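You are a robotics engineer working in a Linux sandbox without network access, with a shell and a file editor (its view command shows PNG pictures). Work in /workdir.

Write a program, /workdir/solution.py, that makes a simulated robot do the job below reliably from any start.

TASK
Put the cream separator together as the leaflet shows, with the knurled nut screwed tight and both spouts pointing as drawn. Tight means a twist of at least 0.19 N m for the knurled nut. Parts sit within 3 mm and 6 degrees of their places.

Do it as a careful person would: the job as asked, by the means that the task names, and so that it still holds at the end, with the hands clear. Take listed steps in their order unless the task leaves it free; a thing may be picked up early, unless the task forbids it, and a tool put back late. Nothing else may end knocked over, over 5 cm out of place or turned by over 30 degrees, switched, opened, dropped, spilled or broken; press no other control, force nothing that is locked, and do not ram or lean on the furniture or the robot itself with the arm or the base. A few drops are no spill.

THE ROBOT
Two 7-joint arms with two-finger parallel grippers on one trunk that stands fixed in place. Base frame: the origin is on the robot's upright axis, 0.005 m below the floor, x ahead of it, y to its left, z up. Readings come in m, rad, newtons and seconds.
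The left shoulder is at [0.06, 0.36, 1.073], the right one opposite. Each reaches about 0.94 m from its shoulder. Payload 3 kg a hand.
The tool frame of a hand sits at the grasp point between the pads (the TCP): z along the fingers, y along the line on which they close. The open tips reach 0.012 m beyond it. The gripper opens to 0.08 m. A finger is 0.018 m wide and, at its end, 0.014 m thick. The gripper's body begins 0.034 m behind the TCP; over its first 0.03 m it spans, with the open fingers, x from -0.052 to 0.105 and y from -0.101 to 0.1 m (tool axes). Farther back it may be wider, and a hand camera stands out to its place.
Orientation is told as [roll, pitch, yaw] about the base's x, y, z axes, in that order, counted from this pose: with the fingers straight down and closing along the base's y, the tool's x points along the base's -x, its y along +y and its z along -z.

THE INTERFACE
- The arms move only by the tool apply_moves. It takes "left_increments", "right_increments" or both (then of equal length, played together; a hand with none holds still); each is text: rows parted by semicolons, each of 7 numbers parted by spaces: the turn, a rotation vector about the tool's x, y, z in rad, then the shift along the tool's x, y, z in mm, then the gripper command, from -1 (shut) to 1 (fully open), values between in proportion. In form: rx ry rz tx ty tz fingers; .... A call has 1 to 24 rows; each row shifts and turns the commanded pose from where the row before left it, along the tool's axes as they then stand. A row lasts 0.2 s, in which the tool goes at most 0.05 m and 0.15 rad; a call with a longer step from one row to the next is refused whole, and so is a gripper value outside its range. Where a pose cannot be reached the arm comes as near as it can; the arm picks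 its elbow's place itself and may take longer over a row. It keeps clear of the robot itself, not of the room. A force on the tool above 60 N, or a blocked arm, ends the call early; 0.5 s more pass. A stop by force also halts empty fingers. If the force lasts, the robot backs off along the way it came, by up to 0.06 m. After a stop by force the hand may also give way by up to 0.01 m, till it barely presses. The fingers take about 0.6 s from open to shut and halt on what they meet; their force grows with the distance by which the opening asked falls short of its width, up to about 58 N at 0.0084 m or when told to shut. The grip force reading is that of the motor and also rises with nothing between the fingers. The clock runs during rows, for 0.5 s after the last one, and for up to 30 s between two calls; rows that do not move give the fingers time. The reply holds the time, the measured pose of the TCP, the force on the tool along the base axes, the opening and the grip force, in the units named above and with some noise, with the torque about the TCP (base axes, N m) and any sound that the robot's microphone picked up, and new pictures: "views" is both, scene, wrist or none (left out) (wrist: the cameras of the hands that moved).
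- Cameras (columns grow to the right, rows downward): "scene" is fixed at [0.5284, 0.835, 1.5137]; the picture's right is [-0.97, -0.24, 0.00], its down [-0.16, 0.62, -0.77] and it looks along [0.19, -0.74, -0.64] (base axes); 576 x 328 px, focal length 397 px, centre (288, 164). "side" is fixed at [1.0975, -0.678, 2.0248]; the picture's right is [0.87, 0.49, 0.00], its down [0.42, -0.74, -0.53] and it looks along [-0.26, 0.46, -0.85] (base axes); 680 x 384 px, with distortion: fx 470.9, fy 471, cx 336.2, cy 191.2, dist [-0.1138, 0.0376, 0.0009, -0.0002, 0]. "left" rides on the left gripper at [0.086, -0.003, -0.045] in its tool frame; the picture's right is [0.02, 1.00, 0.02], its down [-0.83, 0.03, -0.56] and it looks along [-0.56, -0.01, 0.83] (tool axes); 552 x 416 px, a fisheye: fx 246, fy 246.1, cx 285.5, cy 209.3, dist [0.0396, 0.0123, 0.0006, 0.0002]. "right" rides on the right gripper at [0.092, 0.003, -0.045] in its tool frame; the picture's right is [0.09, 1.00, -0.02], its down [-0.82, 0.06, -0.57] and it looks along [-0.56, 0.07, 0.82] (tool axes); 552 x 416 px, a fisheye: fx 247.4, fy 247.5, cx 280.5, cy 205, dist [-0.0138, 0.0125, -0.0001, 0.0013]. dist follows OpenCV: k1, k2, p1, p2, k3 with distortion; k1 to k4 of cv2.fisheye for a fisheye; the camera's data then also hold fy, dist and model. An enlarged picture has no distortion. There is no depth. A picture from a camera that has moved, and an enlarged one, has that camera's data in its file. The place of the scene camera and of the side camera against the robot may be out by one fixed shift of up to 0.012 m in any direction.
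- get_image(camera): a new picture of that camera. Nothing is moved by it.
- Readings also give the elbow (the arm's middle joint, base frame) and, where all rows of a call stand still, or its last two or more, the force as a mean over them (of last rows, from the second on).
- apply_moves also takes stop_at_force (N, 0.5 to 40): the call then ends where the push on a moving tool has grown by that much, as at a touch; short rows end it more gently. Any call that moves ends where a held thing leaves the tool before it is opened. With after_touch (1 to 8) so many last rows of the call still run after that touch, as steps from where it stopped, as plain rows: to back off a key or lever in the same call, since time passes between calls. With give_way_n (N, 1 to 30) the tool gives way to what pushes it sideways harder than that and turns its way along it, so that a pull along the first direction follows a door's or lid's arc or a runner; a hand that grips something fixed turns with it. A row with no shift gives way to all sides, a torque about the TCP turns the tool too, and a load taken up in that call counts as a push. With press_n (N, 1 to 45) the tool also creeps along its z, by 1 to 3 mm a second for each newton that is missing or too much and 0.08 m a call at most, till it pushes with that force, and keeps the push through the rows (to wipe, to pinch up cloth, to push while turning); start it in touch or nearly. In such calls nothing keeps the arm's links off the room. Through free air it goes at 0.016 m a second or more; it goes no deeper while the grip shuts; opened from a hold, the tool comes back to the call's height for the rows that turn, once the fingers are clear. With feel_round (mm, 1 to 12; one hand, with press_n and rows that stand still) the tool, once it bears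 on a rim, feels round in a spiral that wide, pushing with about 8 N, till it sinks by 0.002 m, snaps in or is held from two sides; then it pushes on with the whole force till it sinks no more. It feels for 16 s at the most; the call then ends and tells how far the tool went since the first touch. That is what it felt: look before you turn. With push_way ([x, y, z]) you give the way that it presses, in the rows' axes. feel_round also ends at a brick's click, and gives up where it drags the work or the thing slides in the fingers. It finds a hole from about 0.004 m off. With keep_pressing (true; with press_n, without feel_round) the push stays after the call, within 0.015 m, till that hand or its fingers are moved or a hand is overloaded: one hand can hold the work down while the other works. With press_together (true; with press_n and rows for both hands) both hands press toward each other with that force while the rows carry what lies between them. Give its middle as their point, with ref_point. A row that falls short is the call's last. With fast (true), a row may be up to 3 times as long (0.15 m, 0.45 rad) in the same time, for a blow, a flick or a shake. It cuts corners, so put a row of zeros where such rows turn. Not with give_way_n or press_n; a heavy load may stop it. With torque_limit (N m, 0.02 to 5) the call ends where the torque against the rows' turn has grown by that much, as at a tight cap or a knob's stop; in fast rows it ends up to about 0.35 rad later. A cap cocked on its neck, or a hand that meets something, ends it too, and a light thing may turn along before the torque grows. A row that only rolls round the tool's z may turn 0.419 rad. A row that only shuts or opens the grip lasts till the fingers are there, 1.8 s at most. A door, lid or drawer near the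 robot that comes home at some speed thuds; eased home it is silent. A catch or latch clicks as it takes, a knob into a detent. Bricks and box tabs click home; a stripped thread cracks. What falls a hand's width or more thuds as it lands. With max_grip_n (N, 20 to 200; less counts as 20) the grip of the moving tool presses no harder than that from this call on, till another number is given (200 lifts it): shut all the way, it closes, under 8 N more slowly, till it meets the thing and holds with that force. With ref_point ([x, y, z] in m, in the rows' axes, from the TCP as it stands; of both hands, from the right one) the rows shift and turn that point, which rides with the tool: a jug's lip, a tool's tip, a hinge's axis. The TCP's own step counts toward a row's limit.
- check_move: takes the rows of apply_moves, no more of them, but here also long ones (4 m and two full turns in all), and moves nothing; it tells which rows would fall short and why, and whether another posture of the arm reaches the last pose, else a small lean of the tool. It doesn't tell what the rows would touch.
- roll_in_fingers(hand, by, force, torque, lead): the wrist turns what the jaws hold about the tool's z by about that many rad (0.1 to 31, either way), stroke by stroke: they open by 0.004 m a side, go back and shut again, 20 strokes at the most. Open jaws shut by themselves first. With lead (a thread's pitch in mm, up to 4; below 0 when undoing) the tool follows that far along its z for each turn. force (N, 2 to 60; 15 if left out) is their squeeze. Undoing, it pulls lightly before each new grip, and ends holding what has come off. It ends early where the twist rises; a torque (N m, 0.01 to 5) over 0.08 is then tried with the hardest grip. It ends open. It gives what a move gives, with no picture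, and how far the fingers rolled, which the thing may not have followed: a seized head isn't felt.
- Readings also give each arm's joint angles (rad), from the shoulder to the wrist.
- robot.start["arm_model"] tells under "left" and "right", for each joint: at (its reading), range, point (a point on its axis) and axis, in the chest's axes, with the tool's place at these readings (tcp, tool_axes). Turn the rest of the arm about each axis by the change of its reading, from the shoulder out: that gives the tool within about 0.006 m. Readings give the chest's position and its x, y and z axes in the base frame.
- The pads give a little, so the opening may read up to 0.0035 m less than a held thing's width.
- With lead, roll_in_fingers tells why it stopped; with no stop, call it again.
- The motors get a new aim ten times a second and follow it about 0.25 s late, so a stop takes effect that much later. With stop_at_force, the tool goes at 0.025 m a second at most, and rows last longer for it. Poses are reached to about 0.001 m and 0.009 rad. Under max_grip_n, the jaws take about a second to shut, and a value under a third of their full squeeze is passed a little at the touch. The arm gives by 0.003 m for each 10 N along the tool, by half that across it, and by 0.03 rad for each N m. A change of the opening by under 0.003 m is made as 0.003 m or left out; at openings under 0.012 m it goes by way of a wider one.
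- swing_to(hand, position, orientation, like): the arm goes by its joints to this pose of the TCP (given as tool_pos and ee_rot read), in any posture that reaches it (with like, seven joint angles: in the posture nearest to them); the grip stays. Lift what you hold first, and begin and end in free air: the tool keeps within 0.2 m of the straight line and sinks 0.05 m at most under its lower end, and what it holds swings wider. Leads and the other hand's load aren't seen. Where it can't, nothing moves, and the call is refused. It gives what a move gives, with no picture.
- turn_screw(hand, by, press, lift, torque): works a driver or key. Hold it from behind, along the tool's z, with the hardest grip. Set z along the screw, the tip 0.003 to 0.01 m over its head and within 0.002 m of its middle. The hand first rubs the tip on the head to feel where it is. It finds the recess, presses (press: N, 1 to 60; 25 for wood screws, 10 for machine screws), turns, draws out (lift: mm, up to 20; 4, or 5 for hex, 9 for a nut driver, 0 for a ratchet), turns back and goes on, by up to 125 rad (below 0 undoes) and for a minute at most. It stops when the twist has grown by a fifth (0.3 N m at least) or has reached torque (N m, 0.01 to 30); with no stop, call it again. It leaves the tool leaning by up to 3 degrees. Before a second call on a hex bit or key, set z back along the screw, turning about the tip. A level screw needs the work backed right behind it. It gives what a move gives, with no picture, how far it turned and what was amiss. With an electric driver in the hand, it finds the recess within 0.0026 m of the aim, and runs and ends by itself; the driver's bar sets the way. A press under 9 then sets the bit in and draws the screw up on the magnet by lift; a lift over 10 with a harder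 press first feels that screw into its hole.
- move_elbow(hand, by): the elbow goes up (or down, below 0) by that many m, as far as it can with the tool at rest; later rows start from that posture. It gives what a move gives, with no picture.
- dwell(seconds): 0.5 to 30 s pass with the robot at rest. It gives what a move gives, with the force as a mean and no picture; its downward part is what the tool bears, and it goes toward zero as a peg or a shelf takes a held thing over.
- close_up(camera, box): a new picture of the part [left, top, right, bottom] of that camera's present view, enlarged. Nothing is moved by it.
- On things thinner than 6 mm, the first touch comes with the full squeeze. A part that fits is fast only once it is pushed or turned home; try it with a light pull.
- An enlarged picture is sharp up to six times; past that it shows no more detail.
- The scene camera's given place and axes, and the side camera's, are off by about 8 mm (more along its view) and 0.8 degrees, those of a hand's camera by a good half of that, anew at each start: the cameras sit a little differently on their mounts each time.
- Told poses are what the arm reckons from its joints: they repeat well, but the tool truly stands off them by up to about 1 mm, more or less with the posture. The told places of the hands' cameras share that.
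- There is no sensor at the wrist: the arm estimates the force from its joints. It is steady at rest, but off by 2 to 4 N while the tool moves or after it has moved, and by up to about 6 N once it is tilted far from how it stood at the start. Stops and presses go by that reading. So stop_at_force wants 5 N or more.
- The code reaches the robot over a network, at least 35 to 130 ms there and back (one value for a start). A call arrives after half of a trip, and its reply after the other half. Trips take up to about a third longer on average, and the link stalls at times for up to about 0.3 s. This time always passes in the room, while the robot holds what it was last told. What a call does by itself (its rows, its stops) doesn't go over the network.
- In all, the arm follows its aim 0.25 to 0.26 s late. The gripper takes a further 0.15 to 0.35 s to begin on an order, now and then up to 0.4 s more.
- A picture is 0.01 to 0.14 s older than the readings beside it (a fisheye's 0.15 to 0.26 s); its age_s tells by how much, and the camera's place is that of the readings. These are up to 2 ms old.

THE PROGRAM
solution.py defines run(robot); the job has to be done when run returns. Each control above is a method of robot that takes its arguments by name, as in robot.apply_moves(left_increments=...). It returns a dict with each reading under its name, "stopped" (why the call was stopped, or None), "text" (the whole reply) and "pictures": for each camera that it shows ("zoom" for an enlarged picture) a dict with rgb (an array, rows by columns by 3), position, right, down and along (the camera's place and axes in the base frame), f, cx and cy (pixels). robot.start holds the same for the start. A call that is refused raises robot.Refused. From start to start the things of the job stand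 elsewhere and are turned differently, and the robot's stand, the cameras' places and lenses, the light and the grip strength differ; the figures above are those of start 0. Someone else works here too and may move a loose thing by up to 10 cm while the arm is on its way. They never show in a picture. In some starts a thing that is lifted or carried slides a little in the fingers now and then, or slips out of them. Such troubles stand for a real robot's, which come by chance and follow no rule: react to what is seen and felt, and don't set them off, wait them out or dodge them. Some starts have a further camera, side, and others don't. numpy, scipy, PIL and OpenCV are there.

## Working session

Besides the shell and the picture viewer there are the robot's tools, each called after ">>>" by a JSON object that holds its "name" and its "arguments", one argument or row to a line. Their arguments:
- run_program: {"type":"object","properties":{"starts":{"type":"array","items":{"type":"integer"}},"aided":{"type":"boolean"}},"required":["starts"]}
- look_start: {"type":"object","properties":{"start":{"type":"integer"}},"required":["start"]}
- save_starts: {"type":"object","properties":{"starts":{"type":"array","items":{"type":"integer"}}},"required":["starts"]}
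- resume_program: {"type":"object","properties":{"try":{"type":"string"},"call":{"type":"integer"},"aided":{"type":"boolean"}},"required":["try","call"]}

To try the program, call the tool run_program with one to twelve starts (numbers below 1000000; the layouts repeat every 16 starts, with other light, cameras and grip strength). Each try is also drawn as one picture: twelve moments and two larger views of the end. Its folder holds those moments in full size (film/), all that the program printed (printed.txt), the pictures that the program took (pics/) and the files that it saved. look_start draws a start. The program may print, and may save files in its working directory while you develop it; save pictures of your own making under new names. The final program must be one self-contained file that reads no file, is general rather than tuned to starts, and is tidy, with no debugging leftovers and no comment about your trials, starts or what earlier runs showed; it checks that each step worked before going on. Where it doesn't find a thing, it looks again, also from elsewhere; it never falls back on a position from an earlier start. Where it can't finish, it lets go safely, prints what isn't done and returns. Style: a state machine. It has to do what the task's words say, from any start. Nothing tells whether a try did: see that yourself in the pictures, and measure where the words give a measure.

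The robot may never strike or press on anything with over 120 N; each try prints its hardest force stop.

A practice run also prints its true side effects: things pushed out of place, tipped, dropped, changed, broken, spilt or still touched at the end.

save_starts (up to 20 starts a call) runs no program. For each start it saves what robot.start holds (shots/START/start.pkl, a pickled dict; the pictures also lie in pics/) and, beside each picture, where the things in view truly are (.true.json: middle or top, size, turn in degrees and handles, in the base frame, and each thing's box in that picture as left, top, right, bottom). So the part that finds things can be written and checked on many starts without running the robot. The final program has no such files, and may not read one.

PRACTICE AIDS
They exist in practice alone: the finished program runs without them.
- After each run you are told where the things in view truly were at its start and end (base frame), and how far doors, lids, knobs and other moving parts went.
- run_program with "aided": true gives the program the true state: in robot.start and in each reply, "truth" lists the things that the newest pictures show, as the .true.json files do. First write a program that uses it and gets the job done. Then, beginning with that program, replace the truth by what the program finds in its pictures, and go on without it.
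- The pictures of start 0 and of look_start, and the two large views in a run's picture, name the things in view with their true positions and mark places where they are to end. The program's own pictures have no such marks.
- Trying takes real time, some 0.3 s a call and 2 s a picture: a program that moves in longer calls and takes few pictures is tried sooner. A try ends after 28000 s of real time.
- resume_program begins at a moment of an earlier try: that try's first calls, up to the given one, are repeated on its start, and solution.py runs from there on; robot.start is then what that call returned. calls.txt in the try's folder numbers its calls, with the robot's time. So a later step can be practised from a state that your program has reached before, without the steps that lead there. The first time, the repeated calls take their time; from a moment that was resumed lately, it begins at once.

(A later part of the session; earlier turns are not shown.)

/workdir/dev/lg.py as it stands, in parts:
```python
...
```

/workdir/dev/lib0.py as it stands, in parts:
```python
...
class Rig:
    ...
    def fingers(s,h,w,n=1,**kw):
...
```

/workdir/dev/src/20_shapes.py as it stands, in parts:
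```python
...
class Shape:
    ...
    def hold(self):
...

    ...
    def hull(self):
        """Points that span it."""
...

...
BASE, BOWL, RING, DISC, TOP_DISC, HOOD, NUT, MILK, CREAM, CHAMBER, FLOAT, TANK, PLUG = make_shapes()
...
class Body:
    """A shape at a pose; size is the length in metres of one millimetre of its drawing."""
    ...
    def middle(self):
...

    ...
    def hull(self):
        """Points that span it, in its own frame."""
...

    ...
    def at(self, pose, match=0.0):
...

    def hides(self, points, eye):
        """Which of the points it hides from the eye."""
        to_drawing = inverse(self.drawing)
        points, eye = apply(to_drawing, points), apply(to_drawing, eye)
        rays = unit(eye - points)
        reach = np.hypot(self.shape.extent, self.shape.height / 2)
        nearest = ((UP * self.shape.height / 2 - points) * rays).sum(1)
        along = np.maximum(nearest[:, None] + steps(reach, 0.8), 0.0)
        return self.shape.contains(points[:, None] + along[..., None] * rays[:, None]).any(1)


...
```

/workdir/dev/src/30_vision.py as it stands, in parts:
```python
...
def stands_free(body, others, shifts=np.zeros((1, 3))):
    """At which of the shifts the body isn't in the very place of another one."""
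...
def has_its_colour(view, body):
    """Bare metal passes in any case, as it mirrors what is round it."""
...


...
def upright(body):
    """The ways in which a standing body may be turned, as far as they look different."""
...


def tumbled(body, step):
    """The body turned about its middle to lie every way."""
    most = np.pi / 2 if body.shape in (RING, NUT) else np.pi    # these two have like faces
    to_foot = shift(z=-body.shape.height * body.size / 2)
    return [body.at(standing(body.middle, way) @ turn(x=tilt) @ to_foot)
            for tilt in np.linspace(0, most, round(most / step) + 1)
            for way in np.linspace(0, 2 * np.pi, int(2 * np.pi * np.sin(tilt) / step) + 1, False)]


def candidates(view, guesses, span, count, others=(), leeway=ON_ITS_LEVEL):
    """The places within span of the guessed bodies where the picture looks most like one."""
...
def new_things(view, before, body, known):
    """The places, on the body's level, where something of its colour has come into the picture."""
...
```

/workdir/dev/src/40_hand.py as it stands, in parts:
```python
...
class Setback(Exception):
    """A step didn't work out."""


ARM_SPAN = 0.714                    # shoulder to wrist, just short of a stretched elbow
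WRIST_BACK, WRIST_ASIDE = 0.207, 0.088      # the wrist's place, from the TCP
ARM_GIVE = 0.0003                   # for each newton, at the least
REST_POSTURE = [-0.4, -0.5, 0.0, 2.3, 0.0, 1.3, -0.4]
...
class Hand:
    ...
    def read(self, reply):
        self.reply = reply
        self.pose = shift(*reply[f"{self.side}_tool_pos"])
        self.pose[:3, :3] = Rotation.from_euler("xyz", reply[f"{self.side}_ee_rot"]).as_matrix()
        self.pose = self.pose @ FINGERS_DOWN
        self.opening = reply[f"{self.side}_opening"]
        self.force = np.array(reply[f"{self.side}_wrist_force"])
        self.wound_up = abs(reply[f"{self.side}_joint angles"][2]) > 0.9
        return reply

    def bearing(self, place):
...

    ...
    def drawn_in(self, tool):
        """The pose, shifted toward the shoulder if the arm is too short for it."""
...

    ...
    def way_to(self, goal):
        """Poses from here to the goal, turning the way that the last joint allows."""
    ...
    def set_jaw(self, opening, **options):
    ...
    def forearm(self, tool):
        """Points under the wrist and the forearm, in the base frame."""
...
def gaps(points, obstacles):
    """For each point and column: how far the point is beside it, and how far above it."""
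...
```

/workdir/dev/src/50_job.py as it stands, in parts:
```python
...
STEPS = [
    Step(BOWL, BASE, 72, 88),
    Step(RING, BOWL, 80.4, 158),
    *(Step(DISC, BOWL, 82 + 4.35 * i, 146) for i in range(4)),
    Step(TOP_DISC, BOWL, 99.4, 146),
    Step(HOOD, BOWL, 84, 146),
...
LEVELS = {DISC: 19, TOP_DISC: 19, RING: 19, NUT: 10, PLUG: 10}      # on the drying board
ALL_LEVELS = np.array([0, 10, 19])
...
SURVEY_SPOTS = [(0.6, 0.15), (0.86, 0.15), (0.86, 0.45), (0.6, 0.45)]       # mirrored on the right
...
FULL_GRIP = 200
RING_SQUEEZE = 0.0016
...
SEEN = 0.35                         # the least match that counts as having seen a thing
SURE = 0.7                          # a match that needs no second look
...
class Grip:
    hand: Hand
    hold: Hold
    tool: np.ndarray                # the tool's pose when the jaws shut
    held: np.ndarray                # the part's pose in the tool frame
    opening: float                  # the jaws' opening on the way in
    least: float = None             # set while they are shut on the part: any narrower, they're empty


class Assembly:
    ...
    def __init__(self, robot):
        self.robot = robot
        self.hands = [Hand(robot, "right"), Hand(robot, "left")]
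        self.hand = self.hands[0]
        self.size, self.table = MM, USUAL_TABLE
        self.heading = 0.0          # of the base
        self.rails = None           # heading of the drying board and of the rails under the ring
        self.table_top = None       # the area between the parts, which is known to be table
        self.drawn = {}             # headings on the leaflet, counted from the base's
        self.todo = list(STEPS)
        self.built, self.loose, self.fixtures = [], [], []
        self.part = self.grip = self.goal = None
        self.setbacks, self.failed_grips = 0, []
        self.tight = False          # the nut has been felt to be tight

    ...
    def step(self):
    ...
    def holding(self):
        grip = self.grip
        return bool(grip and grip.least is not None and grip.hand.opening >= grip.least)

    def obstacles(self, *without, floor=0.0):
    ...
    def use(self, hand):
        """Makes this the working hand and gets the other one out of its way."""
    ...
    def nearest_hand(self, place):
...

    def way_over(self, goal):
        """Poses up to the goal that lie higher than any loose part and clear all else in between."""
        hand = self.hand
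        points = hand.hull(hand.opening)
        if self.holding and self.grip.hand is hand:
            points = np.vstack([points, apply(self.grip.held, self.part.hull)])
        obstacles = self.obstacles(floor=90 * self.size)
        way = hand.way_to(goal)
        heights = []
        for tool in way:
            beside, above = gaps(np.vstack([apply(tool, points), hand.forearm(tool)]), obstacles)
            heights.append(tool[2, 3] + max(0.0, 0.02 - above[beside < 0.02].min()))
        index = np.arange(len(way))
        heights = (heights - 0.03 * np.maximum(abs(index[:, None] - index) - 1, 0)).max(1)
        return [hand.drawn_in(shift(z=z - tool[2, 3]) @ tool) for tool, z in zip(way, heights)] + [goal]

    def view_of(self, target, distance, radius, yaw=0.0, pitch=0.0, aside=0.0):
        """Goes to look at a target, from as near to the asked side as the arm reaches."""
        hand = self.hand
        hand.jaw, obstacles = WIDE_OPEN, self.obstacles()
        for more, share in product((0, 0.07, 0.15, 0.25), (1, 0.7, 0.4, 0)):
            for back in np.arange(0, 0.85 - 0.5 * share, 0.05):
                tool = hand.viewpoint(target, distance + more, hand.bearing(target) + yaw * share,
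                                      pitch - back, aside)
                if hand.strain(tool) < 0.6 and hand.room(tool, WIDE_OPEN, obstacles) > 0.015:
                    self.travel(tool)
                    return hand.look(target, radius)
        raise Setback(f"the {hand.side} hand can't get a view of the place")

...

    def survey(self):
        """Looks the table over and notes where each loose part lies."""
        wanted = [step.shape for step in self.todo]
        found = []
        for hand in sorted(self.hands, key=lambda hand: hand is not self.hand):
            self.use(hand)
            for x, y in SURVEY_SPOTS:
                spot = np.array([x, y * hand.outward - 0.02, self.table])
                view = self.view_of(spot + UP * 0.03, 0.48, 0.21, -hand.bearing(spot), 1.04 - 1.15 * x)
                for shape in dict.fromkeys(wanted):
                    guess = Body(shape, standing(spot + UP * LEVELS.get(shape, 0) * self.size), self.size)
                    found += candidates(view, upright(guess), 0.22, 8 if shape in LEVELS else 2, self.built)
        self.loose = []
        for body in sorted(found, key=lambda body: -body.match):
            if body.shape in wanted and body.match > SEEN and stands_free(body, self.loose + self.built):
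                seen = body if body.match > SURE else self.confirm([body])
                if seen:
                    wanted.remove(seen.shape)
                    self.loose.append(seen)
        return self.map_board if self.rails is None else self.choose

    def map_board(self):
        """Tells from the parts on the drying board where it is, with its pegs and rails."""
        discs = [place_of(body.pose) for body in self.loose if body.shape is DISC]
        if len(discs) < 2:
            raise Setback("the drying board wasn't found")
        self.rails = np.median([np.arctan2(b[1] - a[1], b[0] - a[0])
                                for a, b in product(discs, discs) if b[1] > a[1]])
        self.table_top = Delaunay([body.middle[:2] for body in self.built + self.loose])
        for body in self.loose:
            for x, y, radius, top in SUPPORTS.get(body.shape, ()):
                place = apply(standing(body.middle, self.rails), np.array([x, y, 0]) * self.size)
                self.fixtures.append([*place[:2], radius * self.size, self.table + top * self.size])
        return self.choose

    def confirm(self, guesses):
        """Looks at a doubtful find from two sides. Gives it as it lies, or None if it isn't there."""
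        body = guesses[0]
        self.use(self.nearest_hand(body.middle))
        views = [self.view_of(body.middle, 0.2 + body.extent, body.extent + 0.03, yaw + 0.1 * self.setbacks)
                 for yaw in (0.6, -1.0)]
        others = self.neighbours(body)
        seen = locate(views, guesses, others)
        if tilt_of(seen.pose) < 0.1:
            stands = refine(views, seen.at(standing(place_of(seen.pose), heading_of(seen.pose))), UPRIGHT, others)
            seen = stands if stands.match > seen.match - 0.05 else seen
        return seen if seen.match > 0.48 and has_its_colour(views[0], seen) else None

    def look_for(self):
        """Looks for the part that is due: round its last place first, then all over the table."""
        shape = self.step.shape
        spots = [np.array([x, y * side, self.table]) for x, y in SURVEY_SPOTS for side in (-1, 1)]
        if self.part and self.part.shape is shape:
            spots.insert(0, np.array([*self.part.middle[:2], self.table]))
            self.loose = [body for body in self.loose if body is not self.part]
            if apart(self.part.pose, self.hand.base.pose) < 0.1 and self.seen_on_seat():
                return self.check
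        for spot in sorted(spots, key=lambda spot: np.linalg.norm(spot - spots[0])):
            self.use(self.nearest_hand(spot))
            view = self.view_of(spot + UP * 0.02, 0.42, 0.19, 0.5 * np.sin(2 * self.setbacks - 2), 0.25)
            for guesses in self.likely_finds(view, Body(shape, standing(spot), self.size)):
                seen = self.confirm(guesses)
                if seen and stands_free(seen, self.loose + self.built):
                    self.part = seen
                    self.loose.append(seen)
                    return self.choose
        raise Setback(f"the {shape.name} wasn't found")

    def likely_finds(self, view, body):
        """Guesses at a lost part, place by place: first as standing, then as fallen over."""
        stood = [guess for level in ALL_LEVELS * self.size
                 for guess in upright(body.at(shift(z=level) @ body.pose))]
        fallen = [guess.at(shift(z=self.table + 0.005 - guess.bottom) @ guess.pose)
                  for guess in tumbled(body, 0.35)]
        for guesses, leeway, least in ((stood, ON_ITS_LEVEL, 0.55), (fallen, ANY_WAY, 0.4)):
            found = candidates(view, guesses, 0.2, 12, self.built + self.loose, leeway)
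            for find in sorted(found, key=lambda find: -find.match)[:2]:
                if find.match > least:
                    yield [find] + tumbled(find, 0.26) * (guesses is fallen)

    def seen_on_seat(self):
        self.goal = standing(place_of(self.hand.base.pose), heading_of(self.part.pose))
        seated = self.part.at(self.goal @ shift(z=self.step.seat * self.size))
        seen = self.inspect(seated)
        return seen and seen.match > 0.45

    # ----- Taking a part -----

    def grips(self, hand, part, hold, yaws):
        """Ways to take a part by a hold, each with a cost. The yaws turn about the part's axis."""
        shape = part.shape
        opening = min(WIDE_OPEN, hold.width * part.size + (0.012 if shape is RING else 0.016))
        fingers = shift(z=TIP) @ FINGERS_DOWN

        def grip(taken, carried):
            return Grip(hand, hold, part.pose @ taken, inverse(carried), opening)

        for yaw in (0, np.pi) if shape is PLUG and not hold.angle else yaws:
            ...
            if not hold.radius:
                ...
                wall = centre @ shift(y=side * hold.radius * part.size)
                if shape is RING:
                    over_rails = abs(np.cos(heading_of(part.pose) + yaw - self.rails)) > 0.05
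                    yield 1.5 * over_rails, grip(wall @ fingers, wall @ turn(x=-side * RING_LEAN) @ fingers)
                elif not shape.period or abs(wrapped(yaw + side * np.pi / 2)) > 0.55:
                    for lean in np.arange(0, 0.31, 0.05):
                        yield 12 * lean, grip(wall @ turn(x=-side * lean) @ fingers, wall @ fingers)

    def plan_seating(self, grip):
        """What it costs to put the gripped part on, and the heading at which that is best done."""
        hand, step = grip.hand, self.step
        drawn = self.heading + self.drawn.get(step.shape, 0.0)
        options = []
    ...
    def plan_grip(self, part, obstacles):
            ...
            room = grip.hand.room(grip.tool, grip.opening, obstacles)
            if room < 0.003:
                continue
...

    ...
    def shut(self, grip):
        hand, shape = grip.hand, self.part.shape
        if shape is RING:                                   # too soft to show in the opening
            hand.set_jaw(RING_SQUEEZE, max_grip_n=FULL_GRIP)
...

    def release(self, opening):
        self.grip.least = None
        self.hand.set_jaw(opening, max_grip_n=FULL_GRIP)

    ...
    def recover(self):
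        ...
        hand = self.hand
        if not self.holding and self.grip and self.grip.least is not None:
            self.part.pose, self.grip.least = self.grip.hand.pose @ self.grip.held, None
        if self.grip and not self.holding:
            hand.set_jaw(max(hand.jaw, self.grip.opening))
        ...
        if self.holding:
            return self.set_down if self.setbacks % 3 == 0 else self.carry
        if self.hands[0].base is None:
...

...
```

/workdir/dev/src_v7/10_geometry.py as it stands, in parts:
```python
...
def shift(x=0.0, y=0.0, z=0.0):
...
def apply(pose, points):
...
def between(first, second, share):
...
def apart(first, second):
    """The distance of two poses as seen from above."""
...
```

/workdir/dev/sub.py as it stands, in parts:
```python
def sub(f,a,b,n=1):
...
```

```bash
cd /workdir/dev; python3 - <<'E'
from sub import sub
s=open('src/50_job.py').read()
def cut(a,b): 
    i=s.index(a); return s[i:s.index(b,i)]
sub('50',cut('    def survey(self):','    def map_board'),'''    def overview(self, hand, x, y):
        """A picture of the table round a spot, always from the same place."""
        self.use(hand)
        spot = np.array([x, y, self.table + 0.03])
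        return self.view_of(spot, 0.48, 0.21, -hand.bearing(spot), 1.04 - 1.15 * x)

    def survey(self):
        """Looks the table over and notes where each loose part stands."""
        wanted, found = [step.shape for step in self.todo], []
        for hand in sorted(self.hands, key=lambda hand: hand is not self.hand):
            for x, y in np.multiply(SURVEY_SPOTS, (1, hand.outward)) - (0, 0.02):
                view = self.overview(hand, x, y)
                self.first_seen.setdefault((hand, x, y), view)
                for shape in dict.fromkeys(wanted):
                    guess = Body(shape, shift(x, y, self.table + LEVELS.get(shape, 0) * self.size), self.size)
                    found += candidates(view, upright(guess), 0.22, 8 if shape in LEVELS else 2, self.built)
        self.loose = []
        for body in sorted(found, key=lambda body: -body.match):
            if body.shape in wanted and body.match > SEEN and stands_free(body, self.loose):
                with suppress(OutOfSight):
                    seen = body if body.match > SURE else self.confirm([body])
                    if seen:
                        wanted.remove(seen.shape)
                        self.loose.append(seen)
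        return self.map_board if self.rails is None else self.choose

''')
sub('50','''        return seen if seen.match > 0.48 and has_its_colour(views[0], seen) else None
''','''        rests = -0.006 < seen.bottom - self.table < 0.1 and stands_free(seen, others)
        return seen if rests and seen.match > 0.45 and has_its_colour(views[0], seen) else None
''')
sub('50',cut('    def look_for(self):','    def seen_on_seat'),'''    def look_for(self):
        """Looks for the part that is due: round its last place first, then all over the table."""
        shape, last = self.step.shape, self.built[0]
        if self.part and self.part.shape is shape:
            last = self.part
            self.loose = [body for body in self.loose if body is not last]
            if apart(last.pose, self.built[0].pose) < 0.1 and self.seen_on_seat():
                return self.check
        for guesses in self.leads(Body(shape, shift(*last.middle[:2], self.table), self.size)):
            with suppress(OutOfSight):
                seen = self.confirm(guesses)
                if seen:
                    self.part = seen
                    self.loose.append(seen)
                    return self.choose
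        raise Setback(f"the {shape.name} wasn't found")

    def leads(self, lost):
        """Guesses at a lost part, place by place: standing nearby, fallen over, standing anywhere."""
        yield from self.standing_round(lost)
        spots = sorted(self.first_seen, key=lambda spot: apart(shift(*spot[1:]), lost.pose))
        tried = []
        for hand, x, y in spots:
            places = new_things(self.overview(hand, x, y), self.first_seen[hand, x, y],
                                lost.centred((x, y, self.table + 0.02)), self.built + self.loose)
            for place in sorted(places, key=lambda place: np.linalg.norm(place - lost.middle)):
                if all(np.linalg.norm(place - other) > 0.015 for other in tried):
                    tried.append(place)
                    yield tumbled(lost.centred(place))
        for _, x, y in spots:
            yield from self.standing_round(lost.at(shift(x, y, self.table)))

    def standing_round(self, body):
        self.use(self.nearest_hand(body.middle))
        view = self.view_of(body.middle, 0.42, 0.19, 0.5 * np.sin(2 * self.setbacks - 2), 0.25)
        guesses = [guess for level in ALL_LEVELS * self.size
                   for guess in upright(body.at(shift(z=level) @ body.pose))]
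        found = candidates(view, guesses, 0.2, 12, self.built + self.loose)
        return [[find] for find in sorted(found, key=lambda find: -find.match)[:2] if find.match > 0.55]

''')
sub('50','''raise Setback(f"the {hand.side} hand can't get a view of the place")''','''raise OutOfSight(f"the {hand.side} hand can't get a view of the place")''')
sub('40','''    """A step didn't work out."""
''','''    """A step didn't work out."""


class OutOfSight(Setback):
    """The hand can't bring its camera to bear on a place."""
''')
sub('50','''        self.todo = list(STEPS)
''','''        self.first_seen = {}        # the first pictures of the table, by hand and spot
        self.todo = list(STEPS)
''')
sub('20','''    def hides(self, points, eye):''','''    def centred(self, place):
        return self.at(shift(*place - self.middle) @ self.pose)

    def hides(self, points, eye):''')
sub('30',"def tumbled(body, step):","def tumbled(body, step=0.26):")
# holding
sub('50',"    least: float = None             # set while they are shut on the part: any narrower, they're empty\n","    shut: bool = False              # they have been shut on the part and not opened since\n")
sub('50','''        grip = self.grip
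        return bool(grip and grip.least is not None and grip.hand.opening >= grip.least)
''','''        """Whether a part is in the fingers. The ring is too soft to be felt: it is taken to be."""
        grip = self.grip
        return bool(grip and grip.shut and (grip.hand.squeezing or self.part.shape is RING))
''')
sub('40','''        self.wound_up =''','''        self.squeezing = self.opening > 0.0007 and reply[f"{self.side}_grip_force"] > 8
        self.wound_up =''')
sub('50',cut('        if shape is RING:                                   # too soft','        self.hand.set_jaw(opening, max_grip_n'),'''        if shape is RING:
            hand.set_jaw(RING_SQUEEZE, max_grip_n=FULL_GRIP)
        else:
            hand.set_jaw(0, max_grip_n=FULL_GRIP if grip.hold.radius or shape is PLUG else 40)
            if not (hand.squeezing and -0.005 < hand.opening - grip.hold.width * self.size < 0.003):
                raise Setback(f"the {shape.name} isn't between the fingers")
        grip.shut = True

    def release(self, opening):
        self.grip.shut = False
''')
sub('50','''        if not self.holding and self.grip and self.grip.least is not None:
            self.part.pose, self.grip.least = self.grip.hand.pose @ self.grip.held, None
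''','''        if self.grip and self.grip.shut and not self.holding:
            self.part.pose, self.grip.shut = self.grip.hand.pose @ self.grip.held, False
''')
sub('50',"return self.set_down if self.setbacks % 3 == 0 else self.carry","return self.carry if self.setbacks % 3 or self.grip.hold.angle else self.set_down")
sub('50',"            if room < 0.003:","            if room < 0.003 - 0.001 * min(self.setbacks, 6):")
sub('50',cut('    def way_over(self, goal):','    def view_of'),'''    def way_over(self, goal):
        """Poses up to the goal that clear all in between. A part is carried no higher than need be."""
        hand = self.hand
        way, points, floor = hand.way_to(goal), hand.hull(hand.opening), 90 * self.size
        if self.holding and self.grip.hand is hand:
            points = np.vstack([points, apply(self.grip.held, self.part.hull)])
            way[:-1] = [shift(z=min(0.0, hand.aim[2, 3] - tool[2, 3])) @ tool for tool in way[:-1]]
            floor = (60 if self.part.shape is RING else 15) * self.size
        obstacles, heights = self.obstacles(floor=floor), []
        for tool in way:
            beside, above = gaps(np.vstack([apply(tool, points), hand.forearm(tool)]), obstacles)
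            heights.append(tool[2, 3] + max(0.0, 0.02 - above[beside < 0.02].min()))
        index = np.arange(len(way))
        heights = (heights - 0.04 * np.maximum(abs(index[:, None] - index) - 1, 0)).max(1)
        return [hand.drawn_in(shift(z=z - tool[2, 3]) @ tool) for tool, z in zip(way, heights)] + [goal]

''')
E
grep -n "least" src/50_job.py; python3 build.py exp=xdrop.py; python3 lg.py 054_start44 "^@287" 32 | cut -c1-150;  python3 lg.py 054_start45 "^@1397" 30 | cut -c1-150
```

```text
44:SEEN = 0.35                         # the least match that counts as having seen a thing
411:        best, least = None, np.inf
413:            if cost >= least:
421:            if cost < least and grip.hold is self.step.shape.hold:
423:            if cost < least:
424:                best, least = grip, cost
@287 t616 r652 choose rubber ring right
 grip rubber ring right yaw 64 lean 0.43 reach 0.155 room 0.008
@287 t616 r652 approach rubber ring right
 fit#289 1 rubber ring [ 631.3 -222.8 758.3] h159.8 t24.4 m0.50 T [0.7 0.1 0.1] yaw None tilt None z 0.773
 fit#291 2 rubber ring [ 631.2 -222.8 758.5] h159.8 t24.4 m0.44 T [ 0.7 0.1 -0. ] yaw None tilt None z 0.773
@291 t627 r660 take rubber ring right
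 #294 feel8 [ 653.6 -228.7 772.7] F [-0.4, -0.6, 0.7] Tz 0.05 o 0.0162 0.1 
 #295 jaw [ 654.6 -228.4 772.7] F [-1.4, -0.1, 2.1] Tz 0.06 o 0.0019 0.0 
 #296 rise [ 653.8 -228.6 802.8] F [0.6, -0.8, -1.1] Tz -0.04 o 0.0019 0.0 
@296 t635 r670 carry rubber ring right
@297 t638 r672 lay_ring rubber ring right
 #300 feel [ 729.9 -110.4 850. ] F [1.2, 1.8, 0.4] Tz 0.1 o 0.0019 0.1 
 #306 jaw [ 730.3 -110.4 849.9] F [1.2, 2.2, 0.3] Tz 0.18 o 0.006 0.1 
@307 t652 r682 check rubber ring right
 fit#309 1 rubber ring [715. -87.8 820.4] h135.4 t21.2 m0.38 T [ -79.4 -127.9 -66. ] yaw None tilt None z 0.763
 fit#311 2 rubber ring [707.4 -89.4 823.7] h141.5 t1.7 m0.13 T [ -72.4 -126.6 -69.4] yaw None tilt None z 0.763
 fit#313 1 rubber ring [708.3 -89.4 821.2] h147.3 t3.6 m0.40 T [ -73.4 -126.5 -66.9] yaw None tilt None z 0.763
PRINT check: the rubber ring isn't seen on its seat
@313 t662 r694 recover rubber ring right
 #315 rise [ 673.9 -97.7 1012. ] F [0.0, -0.1, -0.2] Tz -0.02 o 0.08 0.0 
@315 t668 r697 look_for rubber ring right
 fit#317 1 rubber ring [708.9 -84.1 823.9] h145.0 t26.7 m0.33 T [ -73.8 -131.1 -69.4] yaw None tilt None z 0.763
 fit#319 1 rubber ring [703.1 -88.6 821.9] h129.0 t3.1 m0.44 T [ -68.1 -127.4 -67.6] yaw None tilt None z 0.763
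 fit#321 1 rubber ring [707.1 -90. 821.3] h146.2 t8.2 m0.32 T [ -72.3 -125.9 -67. ] yaw None tilt None z 0.763
 locate#327 1 first 0.60 rubber ring [ 635.8 -214.1 749.5] h0.5 t2.2 m0.30 T [-0.9 -1.9 4.7] yaw None tilt None z 0.763
 locate#331 110 first 0.83 rubber ring [ 634.9 -216.6 754.3] h156.6 t14.8 m0.48 T [-0. 0.2 0. ] yaw None tilt None z 0.763
 rubber ring [ 634.9 -216.6 754.3] h156.6 t14.8 m0.48 T [-0. 0.2 0. ] yaw None tilt None z 0.763
@331 t700 r738 choose rubber ring right
 grip rubber ring right yaw 94 lean 0.26 reach 0.193 room 0.005
@331 t700 r738 approach rubber ring right
 fit#333 1 rubber ring [ 634.7 -217.5 754.8] h156.6 t14.8 m0.57 T [ 0.1 1.1 -0.5] yaw None tilt None z 0.763
 fit#335 2 rubber ring [ 634.7 -217.5 755.2] h156.6 t14.8 m0.50 T [ 0.1 1.1 -0.9] yaw None tilt None z 0.763
@1397 t3534 r3557 recover cream spout right
 #1399 rise [ 817.5 -386.7 970.2] F [0.0, -1.8, -1.5] Tz -0.17 o 0.025 0.0 
@1399 t3539 r3560 look_for cream spout right
 locate#1405 1 first 0.62 cream spout [ 812.4 -299.6 761. ] h124.3 t5.2 m0.54 T [-0.4 0.4 -3.4] yaw 123.0 tilt 10 z [0.736, 0.81]
 cream spout [ 812.4 -299.6 761. ] h124.3 t5.2 m0.54 T [-0.4 0.4 -3.4] yaw 123.0 tilt 10 z [0.736, 0.81]
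@1405 t3549 r3572 choose cream spout right
 grip cream spout right yaw 48 lean 0.09 reach 0.024 room 0.067
@1405 t3549 r3573 approach cream spout right
 fit#1407 1 cream spout [ 814.3 -298.9 759.9] h126.9 t5.2 m0.54 T [-2.4 -0.3 -2.1] yaw 123.0 tilt 10 z [0.736, 0.81]
 fit#1409 2 cream spout [ 812.3 -299.3 760.1] h126.5 t5.2 m0.49 T [-0.3 0. -2.4] yaw 123.0 tilt 10 z [0.736, 0.81]
@1409 t3557 r3580 take cream spout right
 #1411 feel8 [ 850.5 -332.3 798.3] F [-0.7, -1.1, 0.1] Tz 0.19 o 0.0245 0.0 
 #1412 jaw [ 850.4 -332.2 797.8] F [-0.4, -0.6, -0.1] Tz 0.18 o 0.0076 40.3 
 #1413 rise [ 850.6 -332.3 828. ] F [0.2, -1.9, -1.6] Tz -0.21 o 0.0076 40.3 
@1413 t3564 r3586 carry cream spout right
@1414 t3568 r3592 line_up cream spout right
 fit#1415 1 cream spout [706.9 -87.3 923.2] h-128.5 t0.3 m0.70 T [-0.1 -0.9 -1.2] yaw -128.0 tilt 0 z [0.922, 0.959]
 fit#1415 1 milk spout [706.2 -86.6 813. ] h114.3 t0.0 m0.67 T [-0.4 -0.5 -0.2] yaw 114.0 tilt 0 z [0.813, 0.866]
 in hand: shift [ 1.7 -0.2 -4. ] turn [ 0.2 -0. 1.4]
@1415 t3568 r3595 lower cream spout right
 #1418 feel [725.2 -36.7 889.7] F [-0.9, -1.7, -0.7] Tz 0.01 o 0.0076 39.9 touch
@1418 t3575 r3602 let_go cream spout right
 #1419 jaw [724.4 -36.6 889.7] F [-1.4, -1.9, -0.2] Tz -0.03 o 0.0124 0.1 
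 #1420 rise [724.9 -36.2 939.2] F [-0.5, -2.2, -1.0] Tz -0.24 o 0.0124 0.1 
@1420 t3579 r3606 check cream spout right
 #1421 {} [725.5 -37.5 953.5] F [0.5, -1.8, -0.4] Tz -0.16 o 0.0799 0.0 right hand out of reach, approached as far as the arm can: row 1 (row 1: joint
PRINT check: the right arm was stopped on its way
@1421 t3580 r3607 recover cream spout right
 #1423 rise [725.5 -38.8 964. ] F [-0.3, -1.5, -1.1] Tz -0.24 o 0.0799 0.0 right hand out of reach, approached as far as the arm can: row 3 (row 3: jo
@1423 t3582 r3609 look_for cream spout right
```

```bash
cd /workdir/dev; ls; ls ../runs | tail; wc src/*.py; cat build.py
```

```text
a.png
b.png
board.py
build.py
cal0.pkl
cal0.py
cal1.py
cal2.py
cal3.py
cal4.py
cal5.py
debug.py
drops.py
e1.py
e2.py
e3.py
e4.py
e5.py
e6.py
fitshape.py
geo.py
ih.py
ih2.py
last.sh
lg.py
lib0.py
m_scene.png
m_side.png
meas.py
meas2.py
mont.py
p1.py
p2.py
show.py
snap.py
src
src_v1
src_v2
src_v3
src_v4
src_v5
src_v6
src_v7
sub.py
summ.py
t1.py
t10.py
t11.py
t12.py
t13.py
t14.py
t15.py
t16.py
t17.py
t18.py
t19.py
t2.py
t20.py
t5.py
t6.py
t7.py
t8.py
t9.py
x1.py
x2.py
x3.py
x4.py
x5.py
x6.py
x7.py
x8.py
xdrop.py
y1.py
y2.py
052_start41
052_start42
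053_start39
054_start43
054_start44
054_start45
054_start46
054_start47
054_start48
055_start43
  104   358  2847 src/10_geometry.py
  292  1727 13698 src/20_shapes.py
  435  2519 21078 src/30_vision.py
  253  1415 12461 src/40_hand.py
  814  4743 42718 src/50_job.py
 1898 10762 92802 total
"""build.py [final] [stop=EXPR] [resume=RUNDIR:CALL] [exp=FILE] [verbose]"""
import sys,glob,pickle,base64
A=dict((a.split('=',1)+[1])[:2] for a in sys.argv[1:])
s=''.join(open(f).read() for f in sorted(glob.glob('/workdir/dev/src/*.py')))
if 'final' not in A:
    res=None
    if 'resume' in A:
        d,n=A['resume'].split(':'); res=base64.b64encode(pickle.load(open(f'/workdir/runs/{d}/snaps.pkl','rb'))[int(n)]).decode()
    s+=f"\nSTOP={A.get('stop')!r}\nSKIP={A.get('skip')!r}\nRESUME={res!r}\nVERBOSE={'verbose' in A}\n"+open('/workdir/dev/debug.py').read()
    if 'exp' in A: s+=open(A['exp']).read()
compile(s,'solution.py','exec'); open('/workdir/solution.py','w').write(s)
```

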